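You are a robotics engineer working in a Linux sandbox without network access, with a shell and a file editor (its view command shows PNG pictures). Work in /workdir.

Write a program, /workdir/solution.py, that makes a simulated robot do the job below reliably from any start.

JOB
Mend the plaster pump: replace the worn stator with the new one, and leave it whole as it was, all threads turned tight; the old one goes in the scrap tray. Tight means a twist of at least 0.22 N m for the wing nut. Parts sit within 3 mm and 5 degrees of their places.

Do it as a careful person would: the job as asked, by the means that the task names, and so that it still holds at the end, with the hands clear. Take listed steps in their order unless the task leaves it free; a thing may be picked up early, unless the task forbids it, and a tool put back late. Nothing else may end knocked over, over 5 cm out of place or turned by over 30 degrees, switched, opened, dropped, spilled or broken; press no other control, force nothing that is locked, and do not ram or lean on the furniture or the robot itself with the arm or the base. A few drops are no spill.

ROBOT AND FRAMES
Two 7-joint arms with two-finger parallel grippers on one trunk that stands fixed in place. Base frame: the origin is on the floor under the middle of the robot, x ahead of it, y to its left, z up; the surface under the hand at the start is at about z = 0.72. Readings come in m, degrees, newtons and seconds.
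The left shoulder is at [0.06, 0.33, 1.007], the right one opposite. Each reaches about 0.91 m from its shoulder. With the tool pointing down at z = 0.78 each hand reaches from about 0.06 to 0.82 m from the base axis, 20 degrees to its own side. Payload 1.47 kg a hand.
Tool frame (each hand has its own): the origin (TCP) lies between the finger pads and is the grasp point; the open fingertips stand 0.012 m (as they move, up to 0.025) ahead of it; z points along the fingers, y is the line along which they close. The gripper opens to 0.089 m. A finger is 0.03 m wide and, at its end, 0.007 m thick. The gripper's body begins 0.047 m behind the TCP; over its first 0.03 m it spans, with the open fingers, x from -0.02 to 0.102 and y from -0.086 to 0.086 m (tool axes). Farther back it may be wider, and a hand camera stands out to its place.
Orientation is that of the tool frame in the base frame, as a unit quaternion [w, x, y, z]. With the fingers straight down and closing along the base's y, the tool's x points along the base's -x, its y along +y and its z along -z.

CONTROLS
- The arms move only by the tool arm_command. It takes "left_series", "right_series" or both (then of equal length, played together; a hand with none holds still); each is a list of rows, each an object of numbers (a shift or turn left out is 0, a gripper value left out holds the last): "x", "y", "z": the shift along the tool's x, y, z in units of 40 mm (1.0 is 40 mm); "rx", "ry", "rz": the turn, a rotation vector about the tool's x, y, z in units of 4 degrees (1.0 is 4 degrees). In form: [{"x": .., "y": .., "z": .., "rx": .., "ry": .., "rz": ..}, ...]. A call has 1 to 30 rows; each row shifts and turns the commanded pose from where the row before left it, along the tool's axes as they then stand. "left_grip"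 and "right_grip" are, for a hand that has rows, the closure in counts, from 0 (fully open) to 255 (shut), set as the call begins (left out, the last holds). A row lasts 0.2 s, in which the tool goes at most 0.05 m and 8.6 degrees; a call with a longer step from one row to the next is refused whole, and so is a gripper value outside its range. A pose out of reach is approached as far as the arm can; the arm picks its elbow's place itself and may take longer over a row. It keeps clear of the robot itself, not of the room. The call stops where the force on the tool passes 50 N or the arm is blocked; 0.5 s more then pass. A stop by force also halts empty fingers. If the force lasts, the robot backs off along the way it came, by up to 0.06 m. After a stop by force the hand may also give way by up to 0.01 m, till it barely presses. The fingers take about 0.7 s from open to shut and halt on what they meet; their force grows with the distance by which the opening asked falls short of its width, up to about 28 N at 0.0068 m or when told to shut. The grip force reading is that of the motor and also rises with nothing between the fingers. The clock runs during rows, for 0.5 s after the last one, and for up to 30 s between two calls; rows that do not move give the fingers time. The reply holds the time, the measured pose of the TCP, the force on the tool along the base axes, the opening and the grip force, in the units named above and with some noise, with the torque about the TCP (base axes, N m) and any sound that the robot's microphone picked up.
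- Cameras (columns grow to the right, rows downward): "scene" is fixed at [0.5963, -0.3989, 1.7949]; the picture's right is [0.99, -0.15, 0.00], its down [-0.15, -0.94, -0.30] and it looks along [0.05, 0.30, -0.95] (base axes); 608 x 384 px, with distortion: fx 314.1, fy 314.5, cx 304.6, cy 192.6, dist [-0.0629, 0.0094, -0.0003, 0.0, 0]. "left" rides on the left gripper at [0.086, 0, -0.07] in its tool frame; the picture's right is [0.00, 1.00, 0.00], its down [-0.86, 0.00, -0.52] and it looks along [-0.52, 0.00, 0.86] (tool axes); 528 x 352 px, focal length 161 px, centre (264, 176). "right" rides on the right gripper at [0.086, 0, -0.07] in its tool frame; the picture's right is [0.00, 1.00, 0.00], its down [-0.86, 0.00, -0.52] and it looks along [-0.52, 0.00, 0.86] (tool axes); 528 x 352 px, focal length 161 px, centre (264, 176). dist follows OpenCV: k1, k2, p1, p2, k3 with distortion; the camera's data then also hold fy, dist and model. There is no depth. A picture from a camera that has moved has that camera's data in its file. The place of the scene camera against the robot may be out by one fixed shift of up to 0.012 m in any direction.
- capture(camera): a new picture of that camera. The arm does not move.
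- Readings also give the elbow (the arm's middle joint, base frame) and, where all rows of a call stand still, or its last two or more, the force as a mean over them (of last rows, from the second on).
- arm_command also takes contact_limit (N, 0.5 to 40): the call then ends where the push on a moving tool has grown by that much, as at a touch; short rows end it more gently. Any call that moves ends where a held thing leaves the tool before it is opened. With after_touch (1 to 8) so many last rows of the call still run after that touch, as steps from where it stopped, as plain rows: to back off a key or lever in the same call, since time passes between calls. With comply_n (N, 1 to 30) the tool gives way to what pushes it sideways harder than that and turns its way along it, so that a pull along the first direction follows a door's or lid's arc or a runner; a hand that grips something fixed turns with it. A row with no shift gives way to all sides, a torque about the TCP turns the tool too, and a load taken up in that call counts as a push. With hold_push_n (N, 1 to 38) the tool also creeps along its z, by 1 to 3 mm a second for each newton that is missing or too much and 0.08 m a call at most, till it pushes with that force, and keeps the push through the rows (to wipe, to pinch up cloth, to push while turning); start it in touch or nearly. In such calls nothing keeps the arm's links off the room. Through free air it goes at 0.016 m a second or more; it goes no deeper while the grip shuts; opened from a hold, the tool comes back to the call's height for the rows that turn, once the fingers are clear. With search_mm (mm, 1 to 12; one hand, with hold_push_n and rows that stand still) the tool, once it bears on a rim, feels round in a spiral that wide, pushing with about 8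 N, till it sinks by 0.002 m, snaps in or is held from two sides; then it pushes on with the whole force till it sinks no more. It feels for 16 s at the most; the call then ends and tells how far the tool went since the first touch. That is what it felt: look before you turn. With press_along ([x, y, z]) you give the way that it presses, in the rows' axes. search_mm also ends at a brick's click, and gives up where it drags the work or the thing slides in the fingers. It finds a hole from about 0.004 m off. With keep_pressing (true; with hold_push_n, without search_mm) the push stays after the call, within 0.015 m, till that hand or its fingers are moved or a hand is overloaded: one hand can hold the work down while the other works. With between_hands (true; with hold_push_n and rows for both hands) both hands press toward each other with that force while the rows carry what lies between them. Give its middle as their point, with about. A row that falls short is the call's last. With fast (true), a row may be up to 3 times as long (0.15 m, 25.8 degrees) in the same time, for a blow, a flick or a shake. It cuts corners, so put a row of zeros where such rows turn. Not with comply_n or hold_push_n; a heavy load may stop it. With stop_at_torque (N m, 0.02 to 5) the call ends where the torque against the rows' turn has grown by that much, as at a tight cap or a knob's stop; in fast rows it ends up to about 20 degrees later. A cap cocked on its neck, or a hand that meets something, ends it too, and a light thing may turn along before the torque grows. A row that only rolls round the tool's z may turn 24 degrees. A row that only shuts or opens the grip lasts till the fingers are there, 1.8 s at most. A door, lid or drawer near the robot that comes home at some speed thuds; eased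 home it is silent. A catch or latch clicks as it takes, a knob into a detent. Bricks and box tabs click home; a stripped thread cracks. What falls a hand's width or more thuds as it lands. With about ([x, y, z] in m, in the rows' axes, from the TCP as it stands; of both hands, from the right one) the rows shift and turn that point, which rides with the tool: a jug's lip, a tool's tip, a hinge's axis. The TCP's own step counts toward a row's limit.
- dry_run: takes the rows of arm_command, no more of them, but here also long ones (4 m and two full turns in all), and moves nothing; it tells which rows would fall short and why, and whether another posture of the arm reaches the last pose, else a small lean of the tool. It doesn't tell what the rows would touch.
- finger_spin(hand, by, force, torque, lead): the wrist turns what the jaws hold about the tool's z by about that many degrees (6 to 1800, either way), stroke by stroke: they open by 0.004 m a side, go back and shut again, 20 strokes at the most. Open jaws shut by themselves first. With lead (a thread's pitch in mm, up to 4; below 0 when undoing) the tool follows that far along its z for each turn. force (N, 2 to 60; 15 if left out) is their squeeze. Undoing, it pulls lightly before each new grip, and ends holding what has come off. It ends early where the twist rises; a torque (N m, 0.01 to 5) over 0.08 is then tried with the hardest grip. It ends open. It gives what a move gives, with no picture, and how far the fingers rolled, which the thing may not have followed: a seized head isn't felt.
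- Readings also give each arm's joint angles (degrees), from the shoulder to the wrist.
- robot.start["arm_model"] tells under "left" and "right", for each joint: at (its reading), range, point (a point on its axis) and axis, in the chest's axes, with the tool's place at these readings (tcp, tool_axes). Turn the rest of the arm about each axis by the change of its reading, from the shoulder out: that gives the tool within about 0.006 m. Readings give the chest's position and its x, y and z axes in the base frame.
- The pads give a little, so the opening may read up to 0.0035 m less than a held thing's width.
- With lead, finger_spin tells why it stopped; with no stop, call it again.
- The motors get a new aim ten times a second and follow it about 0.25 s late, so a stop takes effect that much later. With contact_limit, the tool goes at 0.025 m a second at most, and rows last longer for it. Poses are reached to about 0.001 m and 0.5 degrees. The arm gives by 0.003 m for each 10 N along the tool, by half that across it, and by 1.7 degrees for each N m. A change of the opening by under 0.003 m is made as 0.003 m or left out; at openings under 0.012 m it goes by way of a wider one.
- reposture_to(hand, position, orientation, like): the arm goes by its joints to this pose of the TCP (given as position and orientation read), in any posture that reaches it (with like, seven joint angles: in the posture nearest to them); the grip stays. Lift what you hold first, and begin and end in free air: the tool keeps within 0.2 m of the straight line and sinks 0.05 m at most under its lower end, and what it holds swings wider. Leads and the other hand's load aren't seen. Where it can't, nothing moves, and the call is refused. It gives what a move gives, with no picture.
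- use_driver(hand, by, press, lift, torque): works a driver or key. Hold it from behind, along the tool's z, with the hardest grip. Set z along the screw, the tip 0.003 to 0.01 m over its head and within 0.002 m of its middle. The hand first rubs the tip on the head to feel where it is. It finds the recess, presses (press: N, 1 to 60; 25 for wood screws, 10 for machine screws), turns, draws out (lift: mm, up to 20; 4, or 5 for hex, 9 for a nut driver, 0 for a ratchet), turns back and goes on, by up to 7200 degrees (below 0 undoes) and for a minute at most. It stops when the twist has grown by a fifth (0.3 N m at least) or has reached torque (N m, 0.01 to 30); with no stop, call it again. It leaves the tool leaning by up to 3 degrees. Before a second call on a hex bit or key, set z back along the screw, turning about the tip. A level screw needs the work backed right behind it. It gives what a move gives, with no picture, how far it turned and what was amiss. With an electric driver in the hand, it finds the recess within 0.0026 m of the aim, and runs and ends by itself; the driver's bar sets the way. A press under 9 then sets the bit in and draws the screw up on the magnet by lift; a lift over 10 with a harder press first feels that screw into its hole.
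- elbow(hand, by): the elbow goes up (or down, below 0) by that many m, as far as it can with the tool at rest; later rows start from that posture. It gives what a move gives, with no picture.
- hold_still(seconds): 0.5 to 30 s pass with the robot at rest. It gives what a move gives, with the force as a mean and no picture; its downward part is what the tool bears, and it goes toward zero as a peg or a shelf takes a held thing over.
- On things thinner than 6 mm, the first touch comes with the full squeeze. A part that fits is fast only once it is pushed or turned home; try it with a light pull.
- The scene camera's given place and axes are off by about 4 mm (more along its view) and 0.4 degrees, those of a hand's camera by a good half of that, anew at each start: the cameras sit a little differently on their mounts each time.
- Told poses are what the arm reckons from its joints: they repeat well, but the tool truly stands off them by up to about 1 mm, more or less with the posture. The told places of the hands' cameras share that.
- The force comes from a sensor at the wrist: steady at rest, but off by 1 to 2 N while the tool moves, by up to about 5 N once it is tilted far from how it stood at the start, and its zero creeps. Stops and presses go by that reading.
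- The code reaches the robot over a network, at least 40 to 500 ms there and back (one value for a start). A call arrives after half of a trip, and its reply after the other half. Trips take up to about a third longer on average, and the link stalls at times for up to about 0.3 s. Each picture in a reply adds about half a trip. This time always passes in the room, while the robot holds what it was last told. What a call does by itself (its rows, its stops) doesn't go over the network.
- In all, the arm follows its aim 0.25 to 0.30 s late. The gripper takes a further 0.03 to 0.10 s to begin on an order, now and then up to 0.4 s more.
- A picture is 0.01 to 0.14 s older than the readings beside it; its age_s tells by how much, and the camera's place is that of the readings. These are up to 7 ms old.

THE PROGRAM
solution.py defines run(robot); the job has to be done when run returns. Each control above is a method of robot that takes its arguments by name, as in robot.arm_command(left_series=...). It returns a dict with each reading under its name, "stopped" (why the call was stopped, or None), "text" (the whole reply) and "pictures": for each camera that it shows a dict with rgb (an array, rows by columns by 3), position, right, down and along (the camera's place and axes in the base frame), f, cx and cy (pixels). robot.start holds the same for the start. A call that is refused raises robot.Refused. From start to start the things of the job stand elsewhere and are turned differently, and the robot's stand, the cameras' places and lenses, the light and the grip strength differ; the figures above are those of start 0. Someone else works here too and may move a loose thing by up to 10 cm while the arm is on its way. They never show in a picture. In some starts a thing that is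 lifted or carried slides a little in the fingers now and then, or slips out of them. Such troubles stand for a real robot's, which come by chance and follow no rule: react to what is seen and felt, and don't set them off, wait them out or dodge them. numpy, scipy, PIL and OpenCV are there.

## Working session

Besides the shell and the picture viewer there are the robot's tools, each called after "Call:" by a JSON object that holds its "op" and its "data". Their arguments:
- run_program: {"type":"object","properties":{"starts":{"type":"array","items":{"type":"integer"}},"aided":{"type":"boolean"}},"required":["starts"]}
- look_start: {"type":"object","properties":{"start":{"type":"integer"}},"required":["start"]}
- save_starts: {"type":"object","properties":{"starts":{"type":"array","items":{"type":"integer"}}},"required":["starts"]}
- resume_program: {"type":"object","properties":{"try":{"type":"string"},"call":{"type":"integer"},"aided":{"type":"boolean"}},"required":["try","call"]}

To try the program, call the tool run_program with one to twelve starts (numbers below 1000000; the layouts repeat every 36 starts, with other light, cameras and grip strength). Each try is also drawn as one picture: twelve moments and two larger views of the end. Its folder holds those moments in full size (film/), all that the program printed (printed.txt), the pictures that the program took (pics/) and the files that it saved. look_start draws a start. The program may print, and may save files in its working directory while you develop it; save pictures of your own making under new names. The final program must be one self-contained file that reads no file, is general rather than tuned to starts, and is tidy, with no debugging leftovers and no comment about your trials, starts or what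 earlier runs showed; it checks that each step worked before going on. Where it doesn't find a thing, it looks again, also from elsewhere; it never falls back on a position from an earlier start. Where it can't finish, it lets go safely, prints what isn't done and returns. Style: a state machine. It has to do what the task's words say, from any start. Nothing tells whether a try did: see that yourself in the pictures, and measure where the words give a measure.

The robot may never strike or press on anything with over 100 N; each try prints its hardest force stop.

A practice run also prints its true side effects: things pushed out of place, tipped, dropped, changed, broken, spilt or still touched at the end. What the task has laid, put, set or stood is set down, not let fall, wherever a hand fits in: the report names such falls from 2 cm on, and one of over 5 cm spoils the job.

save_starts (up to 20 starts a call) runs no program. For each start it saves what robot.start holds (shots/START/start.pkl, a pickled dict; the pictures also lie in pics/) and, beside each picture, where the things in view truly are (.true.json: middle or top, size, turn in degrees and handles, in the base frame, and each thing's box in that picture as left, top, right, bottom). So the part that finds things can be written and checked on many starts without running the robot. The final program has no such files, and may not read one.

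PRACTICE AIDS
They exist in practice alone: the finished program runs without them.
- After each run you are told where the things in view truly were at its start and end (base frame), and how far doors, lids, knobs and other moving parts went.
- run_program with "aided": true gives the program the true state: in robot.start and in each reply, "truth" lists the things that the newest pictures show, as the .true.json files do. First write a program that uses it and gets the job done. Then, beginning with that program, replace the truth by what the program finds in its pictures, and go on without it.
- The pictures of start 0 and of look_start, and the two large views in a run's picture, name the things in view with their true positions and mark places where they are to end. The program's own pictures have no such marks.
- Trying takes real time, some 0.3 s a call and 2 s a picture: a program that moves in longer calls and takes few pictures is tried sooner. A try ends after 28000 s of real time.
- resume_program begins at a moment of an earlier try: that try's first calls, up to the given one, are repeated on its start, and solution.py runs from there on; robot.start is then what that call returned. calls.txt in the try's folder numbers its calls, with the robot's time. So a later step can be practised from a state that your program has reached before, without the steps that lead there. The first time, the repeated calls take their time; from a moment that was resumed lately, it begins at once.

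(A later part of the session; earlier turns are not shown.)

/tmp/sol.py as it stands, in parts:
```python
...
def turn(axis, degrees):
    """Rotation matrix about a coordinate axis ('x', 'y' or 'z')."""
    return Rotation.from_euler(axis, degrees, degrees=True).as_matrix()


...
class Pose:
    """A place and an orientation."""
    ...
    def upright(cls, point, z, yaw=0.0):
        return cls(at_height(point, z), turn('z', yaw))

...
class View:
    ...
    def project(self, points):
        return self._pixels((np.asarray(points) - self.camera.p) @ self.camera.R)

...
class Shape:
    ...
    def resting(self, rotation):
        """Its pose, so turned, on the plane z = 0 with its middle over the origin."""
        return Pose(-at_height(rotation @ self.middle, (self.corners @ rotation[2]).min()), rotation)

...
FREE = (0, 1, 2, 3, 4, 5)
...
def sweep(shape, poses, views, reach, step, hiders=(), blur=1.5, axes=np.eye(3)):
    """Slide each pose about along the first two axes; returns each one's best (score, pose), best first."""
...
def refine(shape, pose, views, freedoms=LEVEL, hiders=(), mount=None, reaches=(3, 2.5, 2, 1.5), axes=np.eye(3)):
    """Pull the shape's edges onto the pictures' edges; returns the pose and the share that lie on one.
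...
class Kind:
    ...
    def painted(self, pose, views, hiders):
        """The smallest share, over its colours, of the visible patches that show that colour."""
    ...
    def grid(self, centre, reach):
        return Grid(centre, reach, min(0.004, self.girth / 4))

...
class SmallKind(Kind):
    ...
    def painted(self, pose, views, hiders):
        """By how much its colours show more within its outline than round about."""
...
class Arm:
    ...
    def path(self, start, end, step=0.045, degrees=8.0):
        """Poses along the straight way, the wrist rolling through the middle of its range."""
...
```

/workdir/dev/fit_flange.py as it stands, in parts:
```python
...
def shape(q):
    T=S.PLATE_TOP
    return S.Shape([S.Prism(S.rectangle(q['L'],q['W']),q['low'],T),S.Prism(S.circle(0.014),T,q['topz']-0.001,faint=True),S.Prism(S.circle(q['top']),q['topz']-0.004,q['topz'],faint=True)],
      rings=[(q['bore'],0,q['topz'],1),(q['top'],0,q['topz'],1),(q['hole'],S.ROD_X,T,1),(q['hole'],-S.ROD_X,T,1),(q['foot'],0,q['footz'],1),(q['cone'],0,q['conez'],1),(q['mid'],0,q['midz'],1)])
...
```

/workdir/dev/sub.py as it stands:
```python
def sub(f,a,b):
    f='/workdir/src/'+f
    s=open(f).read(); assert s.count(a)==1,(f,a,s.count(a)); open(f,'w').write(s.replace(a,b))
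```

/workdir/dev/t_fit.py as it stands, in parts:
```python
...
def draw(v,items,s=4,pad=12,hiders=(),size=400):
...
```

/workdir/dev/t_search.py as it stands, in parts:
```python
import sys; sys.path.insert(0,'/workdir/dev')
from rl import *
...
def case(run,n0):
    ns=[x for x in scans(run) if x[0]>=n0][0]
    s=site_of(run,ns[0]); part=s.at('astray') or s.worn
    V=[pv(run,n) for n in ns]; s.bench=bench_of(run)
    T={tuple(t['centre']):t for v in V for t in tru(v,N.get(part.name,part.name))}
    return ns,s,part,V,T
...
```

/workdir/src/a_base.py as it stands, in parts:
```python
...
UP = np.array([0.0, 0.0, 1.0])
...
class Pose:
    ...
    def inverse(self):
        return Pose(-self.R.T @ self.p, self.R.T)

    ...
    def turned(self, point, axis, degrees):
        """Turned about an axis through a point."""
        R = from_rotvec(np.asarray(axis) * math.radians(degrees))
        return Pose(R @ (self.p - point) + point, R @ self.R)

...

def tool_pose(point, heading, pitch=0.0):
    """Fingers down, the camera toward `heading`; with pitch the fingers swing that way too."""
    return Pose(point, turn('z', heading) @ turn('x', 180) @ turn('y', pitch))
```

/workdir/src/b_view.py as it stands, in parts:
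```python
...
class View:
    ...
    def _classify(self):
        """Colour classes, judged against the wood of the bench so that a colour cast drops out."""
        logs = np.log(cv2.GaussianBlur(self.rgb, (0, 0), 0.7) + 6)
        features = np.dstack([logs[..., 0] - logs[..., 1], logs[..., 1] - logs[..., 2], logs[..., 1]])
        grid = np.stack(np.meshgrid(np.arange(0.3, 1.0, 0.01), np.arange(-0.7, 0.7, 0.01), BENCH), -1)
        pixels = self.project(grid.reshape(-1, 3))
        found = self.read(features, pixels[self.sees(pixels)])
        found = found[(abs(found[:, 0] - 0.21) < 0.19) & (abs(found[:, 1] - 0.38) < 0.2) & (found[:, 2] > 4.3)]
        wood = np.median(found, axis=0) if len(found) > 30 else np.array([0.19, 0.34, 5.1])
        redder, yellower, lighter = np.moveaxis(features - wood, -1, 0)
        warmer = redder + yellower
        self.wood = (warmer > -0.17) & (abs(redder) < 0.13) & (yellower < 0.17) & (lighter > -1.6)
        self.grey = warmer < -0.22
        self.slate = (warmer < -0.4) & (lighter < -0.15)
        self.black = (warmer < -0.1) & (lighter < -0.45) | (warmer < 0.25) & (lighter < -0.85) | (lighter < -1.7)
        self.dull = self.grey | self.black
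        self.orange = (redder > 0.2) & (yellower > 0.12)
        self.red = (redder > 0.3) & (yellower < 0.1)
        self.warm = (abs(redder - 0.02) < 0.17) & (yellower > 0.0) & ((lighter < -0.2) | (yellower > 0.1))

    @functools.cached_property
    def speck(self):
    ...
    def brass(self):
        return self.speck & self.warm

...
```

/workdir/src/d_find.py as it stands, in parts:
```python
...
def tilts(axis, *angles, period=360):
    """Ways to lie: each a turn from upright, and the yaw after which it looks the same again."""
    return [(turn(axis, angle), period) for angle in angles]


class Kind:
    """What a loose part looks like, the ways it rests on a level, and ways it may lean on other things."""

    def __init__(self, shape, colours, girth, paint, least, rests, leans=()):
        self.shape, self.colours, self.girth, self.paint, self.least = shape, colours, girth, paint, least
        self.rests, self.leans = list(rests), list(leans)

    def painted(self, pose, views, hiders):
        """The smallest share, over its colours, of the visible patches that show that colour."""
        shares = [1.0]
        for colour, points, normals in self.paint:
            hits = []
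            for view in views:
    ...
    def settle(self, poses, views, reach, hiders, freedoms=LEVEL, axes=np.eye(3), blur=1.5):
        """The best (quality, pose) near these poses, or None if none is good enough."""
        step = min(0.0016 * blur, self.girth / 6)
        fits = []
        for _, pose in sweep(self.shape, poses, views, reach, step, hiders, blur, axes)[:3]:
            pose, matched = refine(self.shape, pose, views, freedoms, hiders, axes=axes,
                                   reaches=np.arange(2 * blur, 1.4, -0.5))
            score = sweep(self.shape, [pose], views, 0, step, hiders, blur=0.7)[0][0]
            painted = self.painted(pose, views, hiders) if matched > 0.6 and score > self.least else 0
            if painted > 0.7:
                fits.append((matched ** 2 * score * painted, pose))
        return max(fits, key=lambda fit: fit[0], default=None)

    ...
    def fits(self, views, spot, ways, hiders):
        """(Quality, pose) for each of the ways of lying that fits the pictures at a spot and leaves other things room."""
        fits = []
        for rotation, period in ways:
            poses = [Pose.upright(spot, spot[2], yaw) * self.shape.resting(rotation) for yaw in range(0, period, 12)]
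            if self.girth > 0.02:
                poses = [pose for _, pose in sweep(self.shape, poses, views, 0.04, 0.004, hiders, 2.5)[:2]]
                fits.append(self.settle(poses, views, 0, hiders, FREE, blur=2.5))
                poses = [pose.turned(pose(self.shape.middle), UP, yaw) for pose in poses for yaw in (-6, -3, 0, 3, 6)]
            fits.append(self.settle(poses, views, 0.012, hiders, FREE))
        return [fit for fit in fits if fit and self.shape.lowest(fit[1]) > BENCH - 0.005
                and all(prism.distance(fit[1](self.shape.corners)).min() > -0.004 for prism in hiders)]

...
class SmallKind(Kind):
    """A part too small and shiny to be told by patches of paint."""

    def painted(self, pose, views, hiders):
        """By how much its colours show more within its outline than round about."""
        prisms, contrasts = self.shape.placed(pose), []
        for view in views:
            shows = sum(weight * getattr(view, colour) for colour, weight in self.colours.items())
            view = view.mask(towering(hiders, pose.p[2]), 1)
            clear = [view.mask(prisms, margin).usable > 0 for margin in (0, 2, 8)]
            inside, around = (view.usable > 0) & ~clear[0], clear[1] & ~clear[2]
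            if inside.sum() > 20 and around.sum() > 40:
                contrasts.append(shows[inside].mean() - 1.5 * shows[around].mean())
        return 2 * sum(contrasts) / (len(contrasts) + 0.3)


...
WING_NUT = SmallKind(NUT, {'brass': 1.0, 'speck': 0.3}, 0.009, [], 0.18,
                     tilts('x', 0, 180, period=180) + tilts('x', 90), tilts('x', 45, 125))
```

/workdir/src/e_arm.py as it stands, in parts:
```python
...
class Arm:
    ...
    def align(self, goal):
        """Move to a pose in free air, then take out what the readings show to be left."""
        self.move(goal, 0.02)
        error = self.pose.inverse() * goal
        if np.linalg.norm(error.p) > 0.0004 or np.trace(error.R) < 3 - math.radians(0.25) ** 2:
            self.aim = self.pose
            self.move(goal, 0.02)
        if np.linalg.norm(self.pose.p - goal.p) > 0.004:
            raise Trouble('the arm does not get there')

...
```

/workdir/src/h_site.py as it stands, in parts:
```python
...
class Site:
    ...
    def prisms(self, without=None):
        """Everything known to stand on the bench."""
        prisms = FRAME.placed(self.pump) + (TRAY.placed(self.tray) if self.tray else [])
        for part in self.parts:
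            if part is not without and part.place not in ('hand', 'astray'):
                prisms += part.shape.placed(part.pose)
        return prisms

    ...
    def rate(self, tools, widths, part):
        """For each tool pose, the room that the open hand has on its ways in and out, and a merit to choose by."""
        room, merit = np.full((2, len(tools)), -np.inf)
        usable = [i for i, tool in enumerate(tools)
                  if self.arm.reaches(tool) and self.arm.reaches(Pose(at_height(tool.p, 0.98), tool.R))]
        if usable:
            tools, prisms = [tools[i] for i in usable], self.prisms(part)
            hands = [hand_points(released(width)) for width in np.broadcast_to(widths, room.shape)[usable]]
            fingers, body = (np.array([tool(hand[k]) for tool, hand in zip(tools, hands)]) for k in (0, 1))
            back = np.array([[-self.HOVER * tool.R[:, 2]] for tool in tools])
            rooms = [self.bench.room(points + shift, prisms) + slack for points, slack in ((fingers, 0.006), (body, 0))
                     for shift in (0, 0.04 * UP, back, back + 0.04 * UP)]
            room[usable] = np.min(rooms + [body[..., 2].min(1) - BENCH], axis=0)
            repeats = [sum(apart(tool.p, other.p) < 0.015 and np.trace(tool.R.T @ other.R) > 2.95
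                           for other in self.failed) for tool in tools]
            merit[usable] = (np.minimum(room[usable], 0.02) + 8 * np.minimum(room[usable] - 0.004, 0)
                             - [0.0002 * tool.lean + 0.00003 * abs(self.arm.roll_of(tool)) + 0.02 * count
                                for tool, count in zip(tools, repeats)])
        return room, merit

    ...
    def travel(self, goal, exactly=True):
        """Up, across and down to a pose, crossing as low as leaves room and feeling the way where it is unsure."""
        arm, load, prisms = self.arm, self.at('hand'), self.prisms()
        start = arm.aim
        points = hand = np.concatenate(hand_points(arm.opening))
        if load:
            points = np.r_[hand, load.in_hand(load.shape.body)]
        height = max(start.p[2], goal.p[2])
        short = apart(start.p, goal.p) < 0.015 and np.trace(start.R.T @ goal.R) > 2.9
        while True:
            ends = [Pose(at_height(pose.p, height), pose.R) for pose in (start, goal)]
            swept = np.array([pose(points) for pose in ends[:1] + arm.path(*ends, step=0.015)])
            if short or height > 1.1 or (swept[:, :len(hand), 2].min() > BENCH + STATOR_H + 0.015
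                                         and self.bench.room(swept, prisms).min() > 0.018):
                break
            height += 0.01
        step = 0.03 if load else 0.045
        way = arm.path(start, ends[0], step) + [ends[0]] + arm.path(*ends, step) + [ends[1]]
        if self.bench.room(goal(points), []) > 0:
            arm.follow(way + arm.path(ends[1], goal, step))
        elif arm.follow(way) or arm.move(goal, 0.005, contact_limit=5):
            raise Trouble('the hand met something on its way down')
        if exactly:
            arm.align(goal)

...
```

View /tmp/b.png

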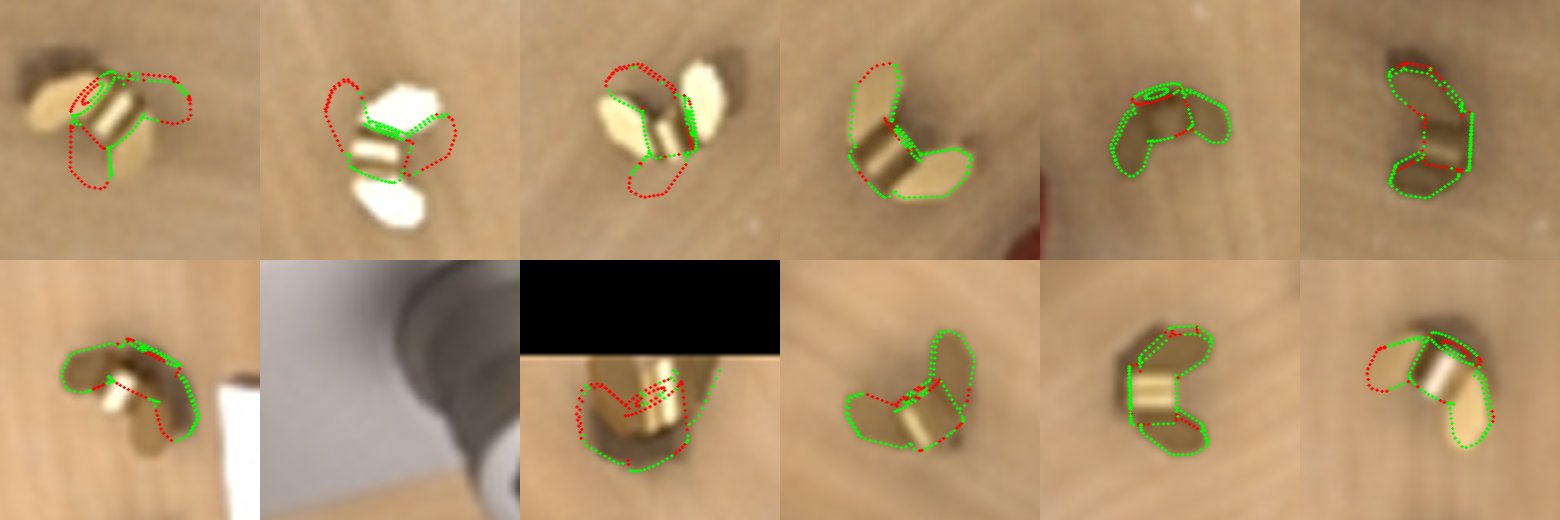

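```bash
cd /workdir; python3 - <<'E'
import sys; sys.path.insert(0,'/workdir/dev')
from sub import sub
sub('d_find.py','''hiders, blur, axes)[:3]:''','''hiders, blur, axes)[:self.TRIES]:''')
sub('d_find.py','''and ways it may lean on other things."""
''','''and ways it may lean on other things."""

    TRIES = 3                       # rough fits that are followed up
''')
sub('d_find.py','''to be told by patches of paint."""
''','''to be told by patches of paint."""

    TRIES = 7
''')
sub('d_find.py','''tilts('x', 45, 125))''','''
                     tilts('x', 45, 125) + [(turn('x', 90) @ turn('z', roll), 360) for roll in (-16, 16)])''')
sub('d_find.py','''tilts('x', 90), 
''','''tilts('x', 90),
''')
E
export OMP_NUM_THREADS=1 OPENBLAS_NUM_THREADS=1
(python3 dev/t_search.py 11:194 11:84 11:96 11:115 11:122 11:129 11:136 11:143 > /tmp/o1.txt &
sleep 3; python3 dev/t_search.py 13:86 13:93 13:100 13:112 13:119 13:126 15:119 15:126 > /tmp/o2.txt;  wait); cat /tmp/o1.txt /tmp/o2.txt | cut -c5-
```

```text
start11 194 wing nut [0.49 0.18] [([0.613, 0.192, 0.731], 0), ([0.489, 0.167, 0.728], 90)] -> [0.569 0.369 0.741] m0.63 s0.23 p0.94 tilt136 err182  16s 
start11 84 wing nut [0.56 0.23] [([0.613, 0.192, 0.731], 0), ([0.464, 0.229, 0.728], 90)] -> [0.464 0.231 0.728] m0.76 s0.27 p1.48 tilt90 err2  19s 
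start11 96 wing nut [0.47 0.23] [([0.613, 0.192, 0.731], 0), ([0.464, 0.229, 0.728], 90)] -> [0.464 0.231 0.728] m0.78 s0.25 p1.12 tilt90 err2  19s 
start11 115 wing nut [0.61 0.2 ] [([0.613, 0.192, 0.731], 0), ([0.464, 0.229, 0.728], 90)] -> [0.464 0.231 0.727] m0.76 s0.26 p1.31 tilt77 err2  19s 
start11 122 wing nut [0.61 0.12] [([0.613, 0.192, 0.731], 0), ([0.464, 0.229, 0.728], 90)] -> [0.585 0.374 0.743] m0.89 s0.37 p0.71 tilt59 err185  16s 
start11 129 wing nut [0.41 0.32] [([0.613, 0.192, 0.731], 0), ([0.464, 0.229, 0.728], 90)] -> [0.464 0.23  0.728] m0.68 s0.24 p1.17 tilt90 err1  18s 
start11 136 wing nut [0.72 0.32] [([0.613, 0.192, 0.731], 0), ([0.464, 0.229, 0.728], 90)] -> [0.463 0.24  0.726] m0.66 s0.18 p1.33 tilt114 err11  16s 
start11 143 wing nut [0.61 0.42] [([0.613, 0.192, 0.731], 0), ([0.464, 0.229, 0.728], 90)] -> [0.465 0.237 0.731] m0.62 s0.29 p1.66 tilt90 err9  14s 
start13 86 wing nut [ 0.56 -0.19] [([0.606, -0.265, 0.731], 0), ([0.564, -0.215, 0.728], 90)] -> [ 0.563 -0.215  0.728] m0.67 s0.25 p1.37 tilt90 err1  17s 
start13 93 wing nut [ 0.66 -0.05] [([0.606, -0.265, 0.731], 0), ([0.564, -0.215, 0.728], 90)] -> [ 0.562 -0.211  0.728] m0.53 s0.30 p1.47 tilt90 err5  18s 
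start13 100 wing nut [ 0.52 -0.28] [([0.606, -0.265, 0.731], 0), ([0.564, -0.215, 0.728], 90)] -> [ 0.564 -0.215  0.728] m0.82 s0.32 p1.48 tilt90 err0  18s 
start13 112 wing nut [ 0.56 -0.2 ] [([0.606, -0.265, 0.731], 0), ([0.564, -0.215, 0.728], 90)] -> [ 0.564 -0.215  0.728] m0.70 s0.24 p1.40 tilt90 err1  18s 
start13 119 wing nut [ 0.66 -0.05] [([0.606, -0.265, 0.731], 0), ([0.564, -0.215, 0.728], 90)] -> [ 0.564 -0.208  0.727] m0.67 s0.32 p1.51 tilt83 err7  19s 
start13 126 wing nut [ 0.52 -0.28] [([0.606, -0.265, 0.731], 0), ([0.564, -0.215, 0.728], 90)] -> [ 0.564 -0.215  0.728] m0.82 s0.29 p1.52 tilt90 err1  18s 
start15 119 wing nut [0.57 0.22] [([0.567, 0.292, 0.731], 0), ([0.551, 0.489, 0.731], 180)] -> [0.461 0.397 0.735] m0.59 s0.13 p0.78 tilt180 err129  15s 
start15 126 wing nut [0.37 0.42] [([0.567, 0.292, 0.731], 0), ([0.551, 0.489, 0.731], 180)] -> [0.551 0.49  0.732] m0.87 s0.24 p1.18 tilt180 err1  18s 
```

```bash
cd /workdir; cat > /tmp/q.py <<'E'
import sys; sys.path.insert(0,'/workdir/dev')
from t_search import *
ns,s,part,V,T=case('019_start11',194); k=part.kind; c=np.array(max(T,key=lambda c:T[c]['tilt'])); pr=s.prisms(part); ims=[]
for roll in (0,-16,16):
  for bl in (1.5,):
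    poses=[S.Pose.upright(c,0.72,y)*k.shape.resting(S.turn('x',90)@S.turn('z',roll)) for y in range(0,360,12)]
    R=S.sweep(k.shape,poses,V,0.012,0.0015,pr,bl); out=[]
    for sc,p in R[:7]:
        p,m=S.refine(k.shape,p,V,S.FREE,pr,reaches=np.arange(3,1.4,-0.5)); s2=S.sweep(k.shape,[p],V,0,0.003,pr,blur=0.7)[0][0]; pa=k.painted(p,V,pr)
        print(roll,'sw %.2f yaw %.0f m %.2f s %.2f p %.2f err %.0f'%(sc,p.yaw,m,s2,pa,1e3*np.linalg.norm(p(k.shape.middle)-c))); out.append((m*m*s2*pa,p))
    p=max(out,key=lambda o:o[0])[1]; ims+=[draw(v,[(k.shape,p)],size=260) for v in V]
for v in V:
    px=v.project(c).astype(int); cr=lambda a: cv2.resize(a[px[1]-30:px[1]+30,px[0]-30:px[0]+30].astype(np.uint8),(260,260),interpolation=cv2.INTER_NEAREST)
    ims.append(cr(np.dstack([v.speck*120,v.speck*120+v.brass*135,v.speck*120+v.brass*135])))
cv2.imwrite('/tmp/a.png',grid(ims,6))
E
python3 /tmp/q.py
```

```text
0 sw 0.17 yaw 51 m 0.58 s 0.21 p 0.28 err 6
0 sw 0.16 yaw -118 m 0.51 s 0.22 p 0.30 err 5
0 sw 0.16 yaw 67 m 0.37 s 0.19 p 0.31 err 8
0 sw 0.15 yaw -107 m 0.46 s 0.18 p 0.33 err 6
0 sw 0.15 yaw 44 m 0.51 s 0.20 p 0.38 err 10
0 sw 0.15 yaw -133 m 0.52 s 0.19 p 0.26 err 6
0 sw 0.14 yaw -25 m 0.88 s 0.26 p 0.56 err 2
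-16 sw 0.17 yaw -120 m 0.56 s 0.24 p 0.34 err 5
-16 sw 0.16 yaw 58 m 0.49 s 0.16 p 0.44 err 8
-16 sw 0.16 yaw -108 m 0.52 s 0.19 p 0.36 err 6
-16 sw 0.16 yaw 71 m 0.49 s 0.19 p 0.47 err 8
-16 sw 0.15 yaw 41 m 0.49 s 0.15 p 0.45 err 8
-16 sw 0.14 yaw -131 m 0.52 s 0.20 p 0.31 err 6
-16 sw 0.13 yaw 77 m 0.52 s 0.16 p 0.45 err 8
16 sw 0.18 yaw 58 m 0.52 s 0.23 p 0.38 err 9
16 sw 0.16 yaw 47 m 0.53 s 0.22 p 0.42 err 9
16 sw 0.16 yaw 71 m 0.52 s 0.19 p 0.36 err 8
16 sw 0.14 yaw -144 m 0.49 s 0.15 p 0.45 err 16
16 sw 0.14 yaw -118 m 0.50 s 0.23 p 0.29 err 5
16 sw 0.14 yaw 87 m 0.55 s 0.23 p 0.38 err 8
16 sw 0.13 yaw -105 m 0.48 s 0.18 p 0.32 err 6
```

View /tmp/a.png

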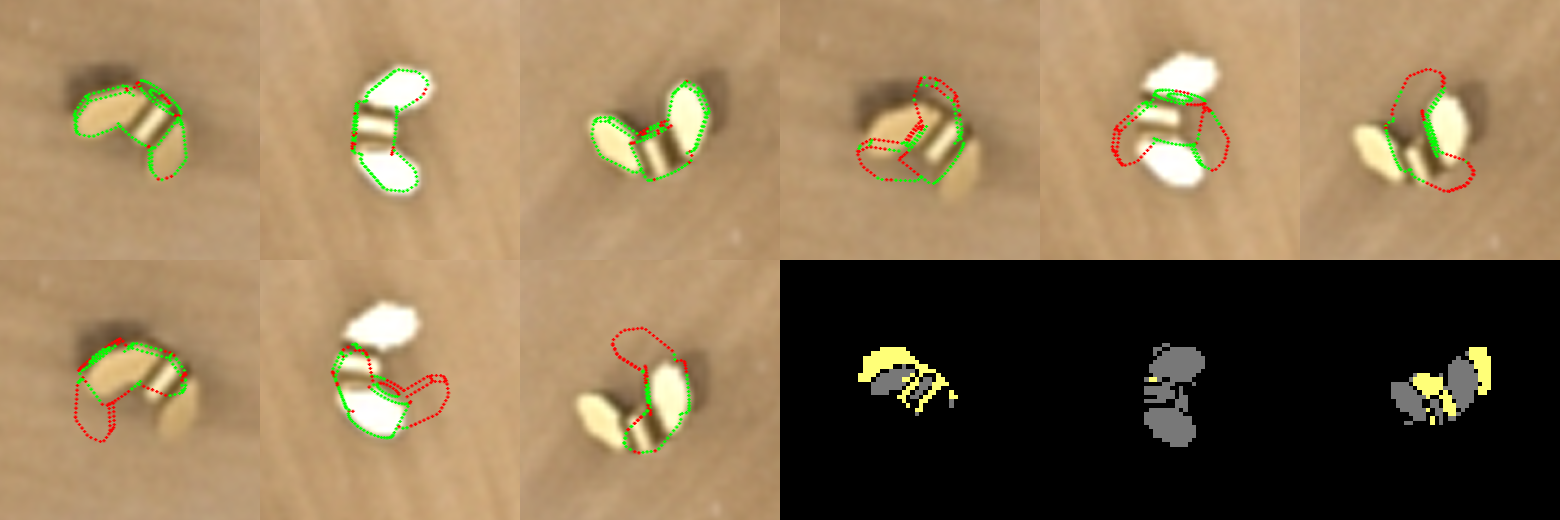

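```bash
cd /workdir; python3 - <<'E'
import sys; sys.path.insert(0,'/workdir/dev')
from sub import sub
sub('d_find.py','''hiders, blur, axes)[:self.TRIES]:''','''hiders, blur, axes)[:3]:''')
sub('d_find.py','''    TRIES = 3                       # rough fits that are followed up
''','''    SWEEP = 0.04, 0.004, 2.5        # reach, step and blur of the first, rough fit
    TRIES = 2                       # rough fits that are followed up
''')
sub('d_find.py','''    TRIES = 7
''','''    SWEEP = 0.012, 0.0015, 1.5
    TRIES = 4
''')
sub('d_find.py','''            if self.girth > 0.02:
                poses = [pose for _, pose in sweep(self.shape, poses, views, 0.04, 0.004, hiders, 2.5)[:2]]
                fits.append(self.settle(poses, views, 0, hiders, FREE, blur=2.5))
                poses = [pose.turned(pose(self.shape.middle), UP, yaw) for pose in poses for yaw in (-6, -3, 0, 3, 6)]
            fits.append(self.settle(poses, views, 0.012, hiders, FREE))
''','''            rough = []
            for _, pose in sweep(self.shape, poses, views, reach, step, hiders, blur):
                if len(rough) < self.TRIES and all(angle_between(pose, other) > 20 for other in rough):
                    rough.append(pose)
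            fits += [self.settle([pose], views, 0, hiders, FREE, blur=blur) for pose in rough]
            fits.append(self.settle([pose.turned(pose(self.shape.middle), UP, yaw) for pose in rough
                                     for yaw in (-6, -3, 0, 3, 6)], views, 3 * step, hiders, FREE))
''')
sub('d_find.py','''        fits = []
        for rotation, period in ways:''','''        fits, (reach, step, blur) = [], self.SWEEP
        for rotation, period in ways:''')
sub('a_base.py','''def tool_pose(''','''def angle_between(a, b):
    """The turn, in degrees, from one pose to another."""
    return math.degrees(math.acos(np.clip((np.trace(a.R.T @ b.R) - 1) / 2, -1, 1)))


def tool_pose(''')
sub('b_view.py','''& ((lighter < -0.2) | (yellower > 0.1))
''','''& ((lighter < -0.2) | (yellower > 0.1))
        self.glint = (lighter > 0.15) & (warmer > -0.6)
''')
sub('b_view.py','''self.speck & self.warm''','''self.speck & (self.warm | self.glint)''')
sub('e_arm.py','''np.trace(error.R) < 3 - math.radians(0.25) ** 2''','''angle_between(self.pose, goal) > 0.25''')
sub('e_arm.py','''        error = self.pose.inverse() * goal
        if np.linalg.norm(error.p) > 0.0004''','''        if np.linalg.norm(self.pose.p - goal.p) > 0.0004''')
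sub('h_site.py','''np.trace(tool.R.T @ other.R) > 2.95''','''angle_between(tool, other) < 13''')
sub('h_site.py','''np.trace(start.R.T @ goal.R) > 2.9''','''angle_between(start, goal) < 18''')
E
export OMP_NUM_THREADS=1 OPENBLAS_NUM_THREADS=1
(python3 dev/t_search.py 11:194 11:84 11:96 11:115 11:122 11:129 11:136 11:143 12:49 14:85 16:49 17:49 17:89 17:96 15:85 15:96 > /tmp/o1.txt &
sleep 3; python3 dev/t_search.py 13:86 13:93 13:112 13:119 15:119 15:126 018_start5:217 018_start8:201 16:115 16:143 14:97 13:202 12:111 11:237 > /tmp/o2.txt;  wait); cat /tmp/o1.txt /tmp/o2.txt | cut -c5-
```

```text
start11 194 wing nut [0.49 0.18] [([0.613, 0.192, 0.731], 0), ([0.489, 0.167, 0.728], 90)] -> [0.489 0.169 0.728] m0.75 s0.26 p1.52 tilt90 err2  22s 
start11 84 wing nut [0.56 0.23] [([0.613, 0.192, 0.731], 0), ([0.464, 0.229, 0.728], 90)] -> [0.463 0.231 0.728] m0.75 s0.27 p1.48 tilt90 err2  23s 
start11 96 wing nut [0.47 0.23] [([0.613, 0.192, 0.731], 0), ([0.464, 0.229, 0.728], 90)] -> [0.464 0.231 0.728] m0.77 s0.26 p1.46 tilt90 err2  22s 
start11 115 wing nut [0.61 0.2 ] [([0.613, 0.192, 0.731], 0), ([0.464, 0.229, 0.728], 90)] -> [0.464 0.231 0.727] m0.77 s0.26 p1.34 tilt77 err2  23s 
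start11 122 wing nut [0.61 0.12] [([0.613, 0.192, 0.731], 0), ([0.464, 0.229, 0.728], 90)] -> [0.465 0.23  0.728] m0.75 s0.22 p0.96 tilt90 err2  21s 
start11 129 wing nut [0.41 0.32] [([0.613, 0.192, 0.731], 0), ([0.464, 0.229, 0.728], 90)] -> [0.464 0.23  0.728] m0.68 s0.23 p1.35 tilt90 err1  24s 
start11 136 wing nut [0.72 0.32] [([0.613, 0.192, 0.731], 0), ([0.464, 0.229, 0.728], 90)] -> [0.467 0.243 0.728] m0.58 s0.17 p1.20 tilt90 err14  20s 
start11 143 wing nut [0.61 0.42] [([0.613, 0.192, 0.731], 0), ([0.464, 0.229, 0.728], 90)] -> [0.464 0.238 0.728] m0.61 s0.26 p1.72 tilt90 err9  19s 
start12 49 wing nut [ 0.6  -0.15] [([0.522, -0.19, 0.731], 0), ([0.699, -0.182, 0.867], 0)] -> [ 0.522 -0.189  0.732] m0.85 s0.24 p1.37 tilt0 err1  23s 
start14 85 wing nut [0.63 0.37] [([0.563, 0.29, 0.731], 0), ([0.696, 0.279, 0.731], 0)] -> [0.694 0.279 0.732] m0.88 s0.28 p1.59 tilt0 err2  22s 
start16 49 wing nut [ 0.61 -0.29] [([0.609, -0.27, 0.731], 0), ([0.699, -0.253, 0.867], 0)] -> [ 0.609 -0.27   0.732] m0.78 s0.22 p1.21 tilt0 err1  23s 
start17 49 wing nut [ 0.6  -0.34] [([0.604, -0.322, 0.731], 0), ([0.699, -0.253, 0.867], 0)] -> [ 0.604 -0.321  0.732] m0.86 s0.27 p1.54 tilt0 err1  18s 
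start17 89 wing nut [ 0.63 -0.16] [([0.604, -0.322, 0.731], 0), ([0.66, -0.208, 0.907], 0)] -> [ 0.66  -0.207  0.907] m0.84 s0.40 p0.85 tilt0 err1  22s 
start17 96 wing nut [ 0.52 -0.35] [([0.604, -0.322, 0.731], 0), ([0.66, -0.208, 0.907], 0)] -> [ 0.661 -0.208  0.906] m0.73 s0.50 p0.68 tilt0 err1  18s 
start15 85 wing nut [0.64 0.54] [([0.567, 0.292, 0.731], 0), ([0.551, 0.489, 0.731], 180)] -> [0.551 0.49  0.732] m0.84 s0.33 p1.15 tilt180 err1  23s 
start15 96 wing nut [0.55 0.49] [([0.567, 0.292, 0.731], 0), ([0.551, 0.489, 0.731], 180)] -> [0.551 0.49  0.732] m0.84 s0.32 p1.28 tilt180 err1  22s 
start13 86 wing nut [ 0.56 -0.19] [([0.606, -0.265, 0.731], 0), ([0.564, -0.215, 0.728], 90)] -> [ 0.563 -0.215  0.728] m0.67 s0.25 p1.51 tilt90 err1  22s 
start13 93 wing nut [ 0.66 -0.05] [([0.606, -0.265, 0.731], 0), ([0.564, -0.215, 0.728], 90)] -> [ 0.562 -0.211  0.728] m0.48 s0.29 p1.60 tilt90 err5  21s 
start13 112 wing nut [ 0.56 -0.2 ] [([0.606, -0.265, 0.731], 0), ([0.564, -0.215, 0.728], 90)] -> [ 0.564 -0.215  0.728] m0.71 s0.23 p1.51 tilt90 err1  20s 
start13 119 wing nut [ 0.66 -0.05] [([0.606, -0.265, 0.731], 0), ([0.564, -0.215, 0.728], 90)] -> [ 0.564 -0.208  0.727] m0.63 s0.24 p1.56 tilt83 err7  23s 
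start15 119 wing nut [0.57 0.22] [([0.567, 0.292, 0.731], 0), ([0.551, 0.489, 0.731], 180)] -> [0.461 0.397 0.735] m0.59 s0.13 p0.78 tilt180 err129  21s 
start15 126 wing nut [0.37 0.42] [([0.567, 0.292, 0.731], 0), ([0.551, 0.489, 0.731], 180)] -> [0.551 0.49  0.732] m0.87 s0.23 p1.17 tilt180 err1  23s 
start5 217 wing nut [ 0.56 -0.2 ] [([0.555, -0.207, 0.731], 0), ([0.465, -0.159, 0.731], 0)] -> [ 0.556 -0.206  0.732] m0.90 s0.25 p1.53 tilt0 err1  23s 
start8 201 wing nut [0.56 0.29] [([0.56, 0.291, 0.731], 0), ([0.663, 0.289, 0.731], 0)] -> [0.559 0.29  0.732] m0.84 s0.25 p1.57 tilt0 err1  23s 
start16 115 worn stator [ 0.59 -0.07] [([0.733, -0.115, 0.745], 90)] -> [ 0.733 -0.115  0.745] m0.87 s0.64 p1.00 tilt90 err0  15s 
start16 143 worn stator [ 0.72 -0.35] [([0.733, -0.115, 0.745], 90)] -> none  12s 
start14 102 flange [0.56 0.3 ] [([0.582, 0.336, 0.747], 122)] -> [0.58  0.337 0.748] m0.87 s0.42 p1.00 tilt122 err2  28s 
start13 207 flange [ 0.65 -0.28] [([0.488, -0.296, 0.744], 111)] -> [ 0.489 -0.295  0.745] m0.77 s0.45 p1.00 tilt111 err2  27s 
start12 116 worn stator [ 0.52 -0.  ] [([0.539, 0.078, 0.766], 67)] -> [0.539 0.078 0.765] m0.94 s0.68 p1.00 tilt69 err1 tray moved 19 14s 
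start11 242 new stator [0.61 0.32] [([0.859, 0.27, 0.744], 90)] -> [0.857 0.271 0.745] m0.87 s0.71 p0.50 tilt90 err2  11s 
```

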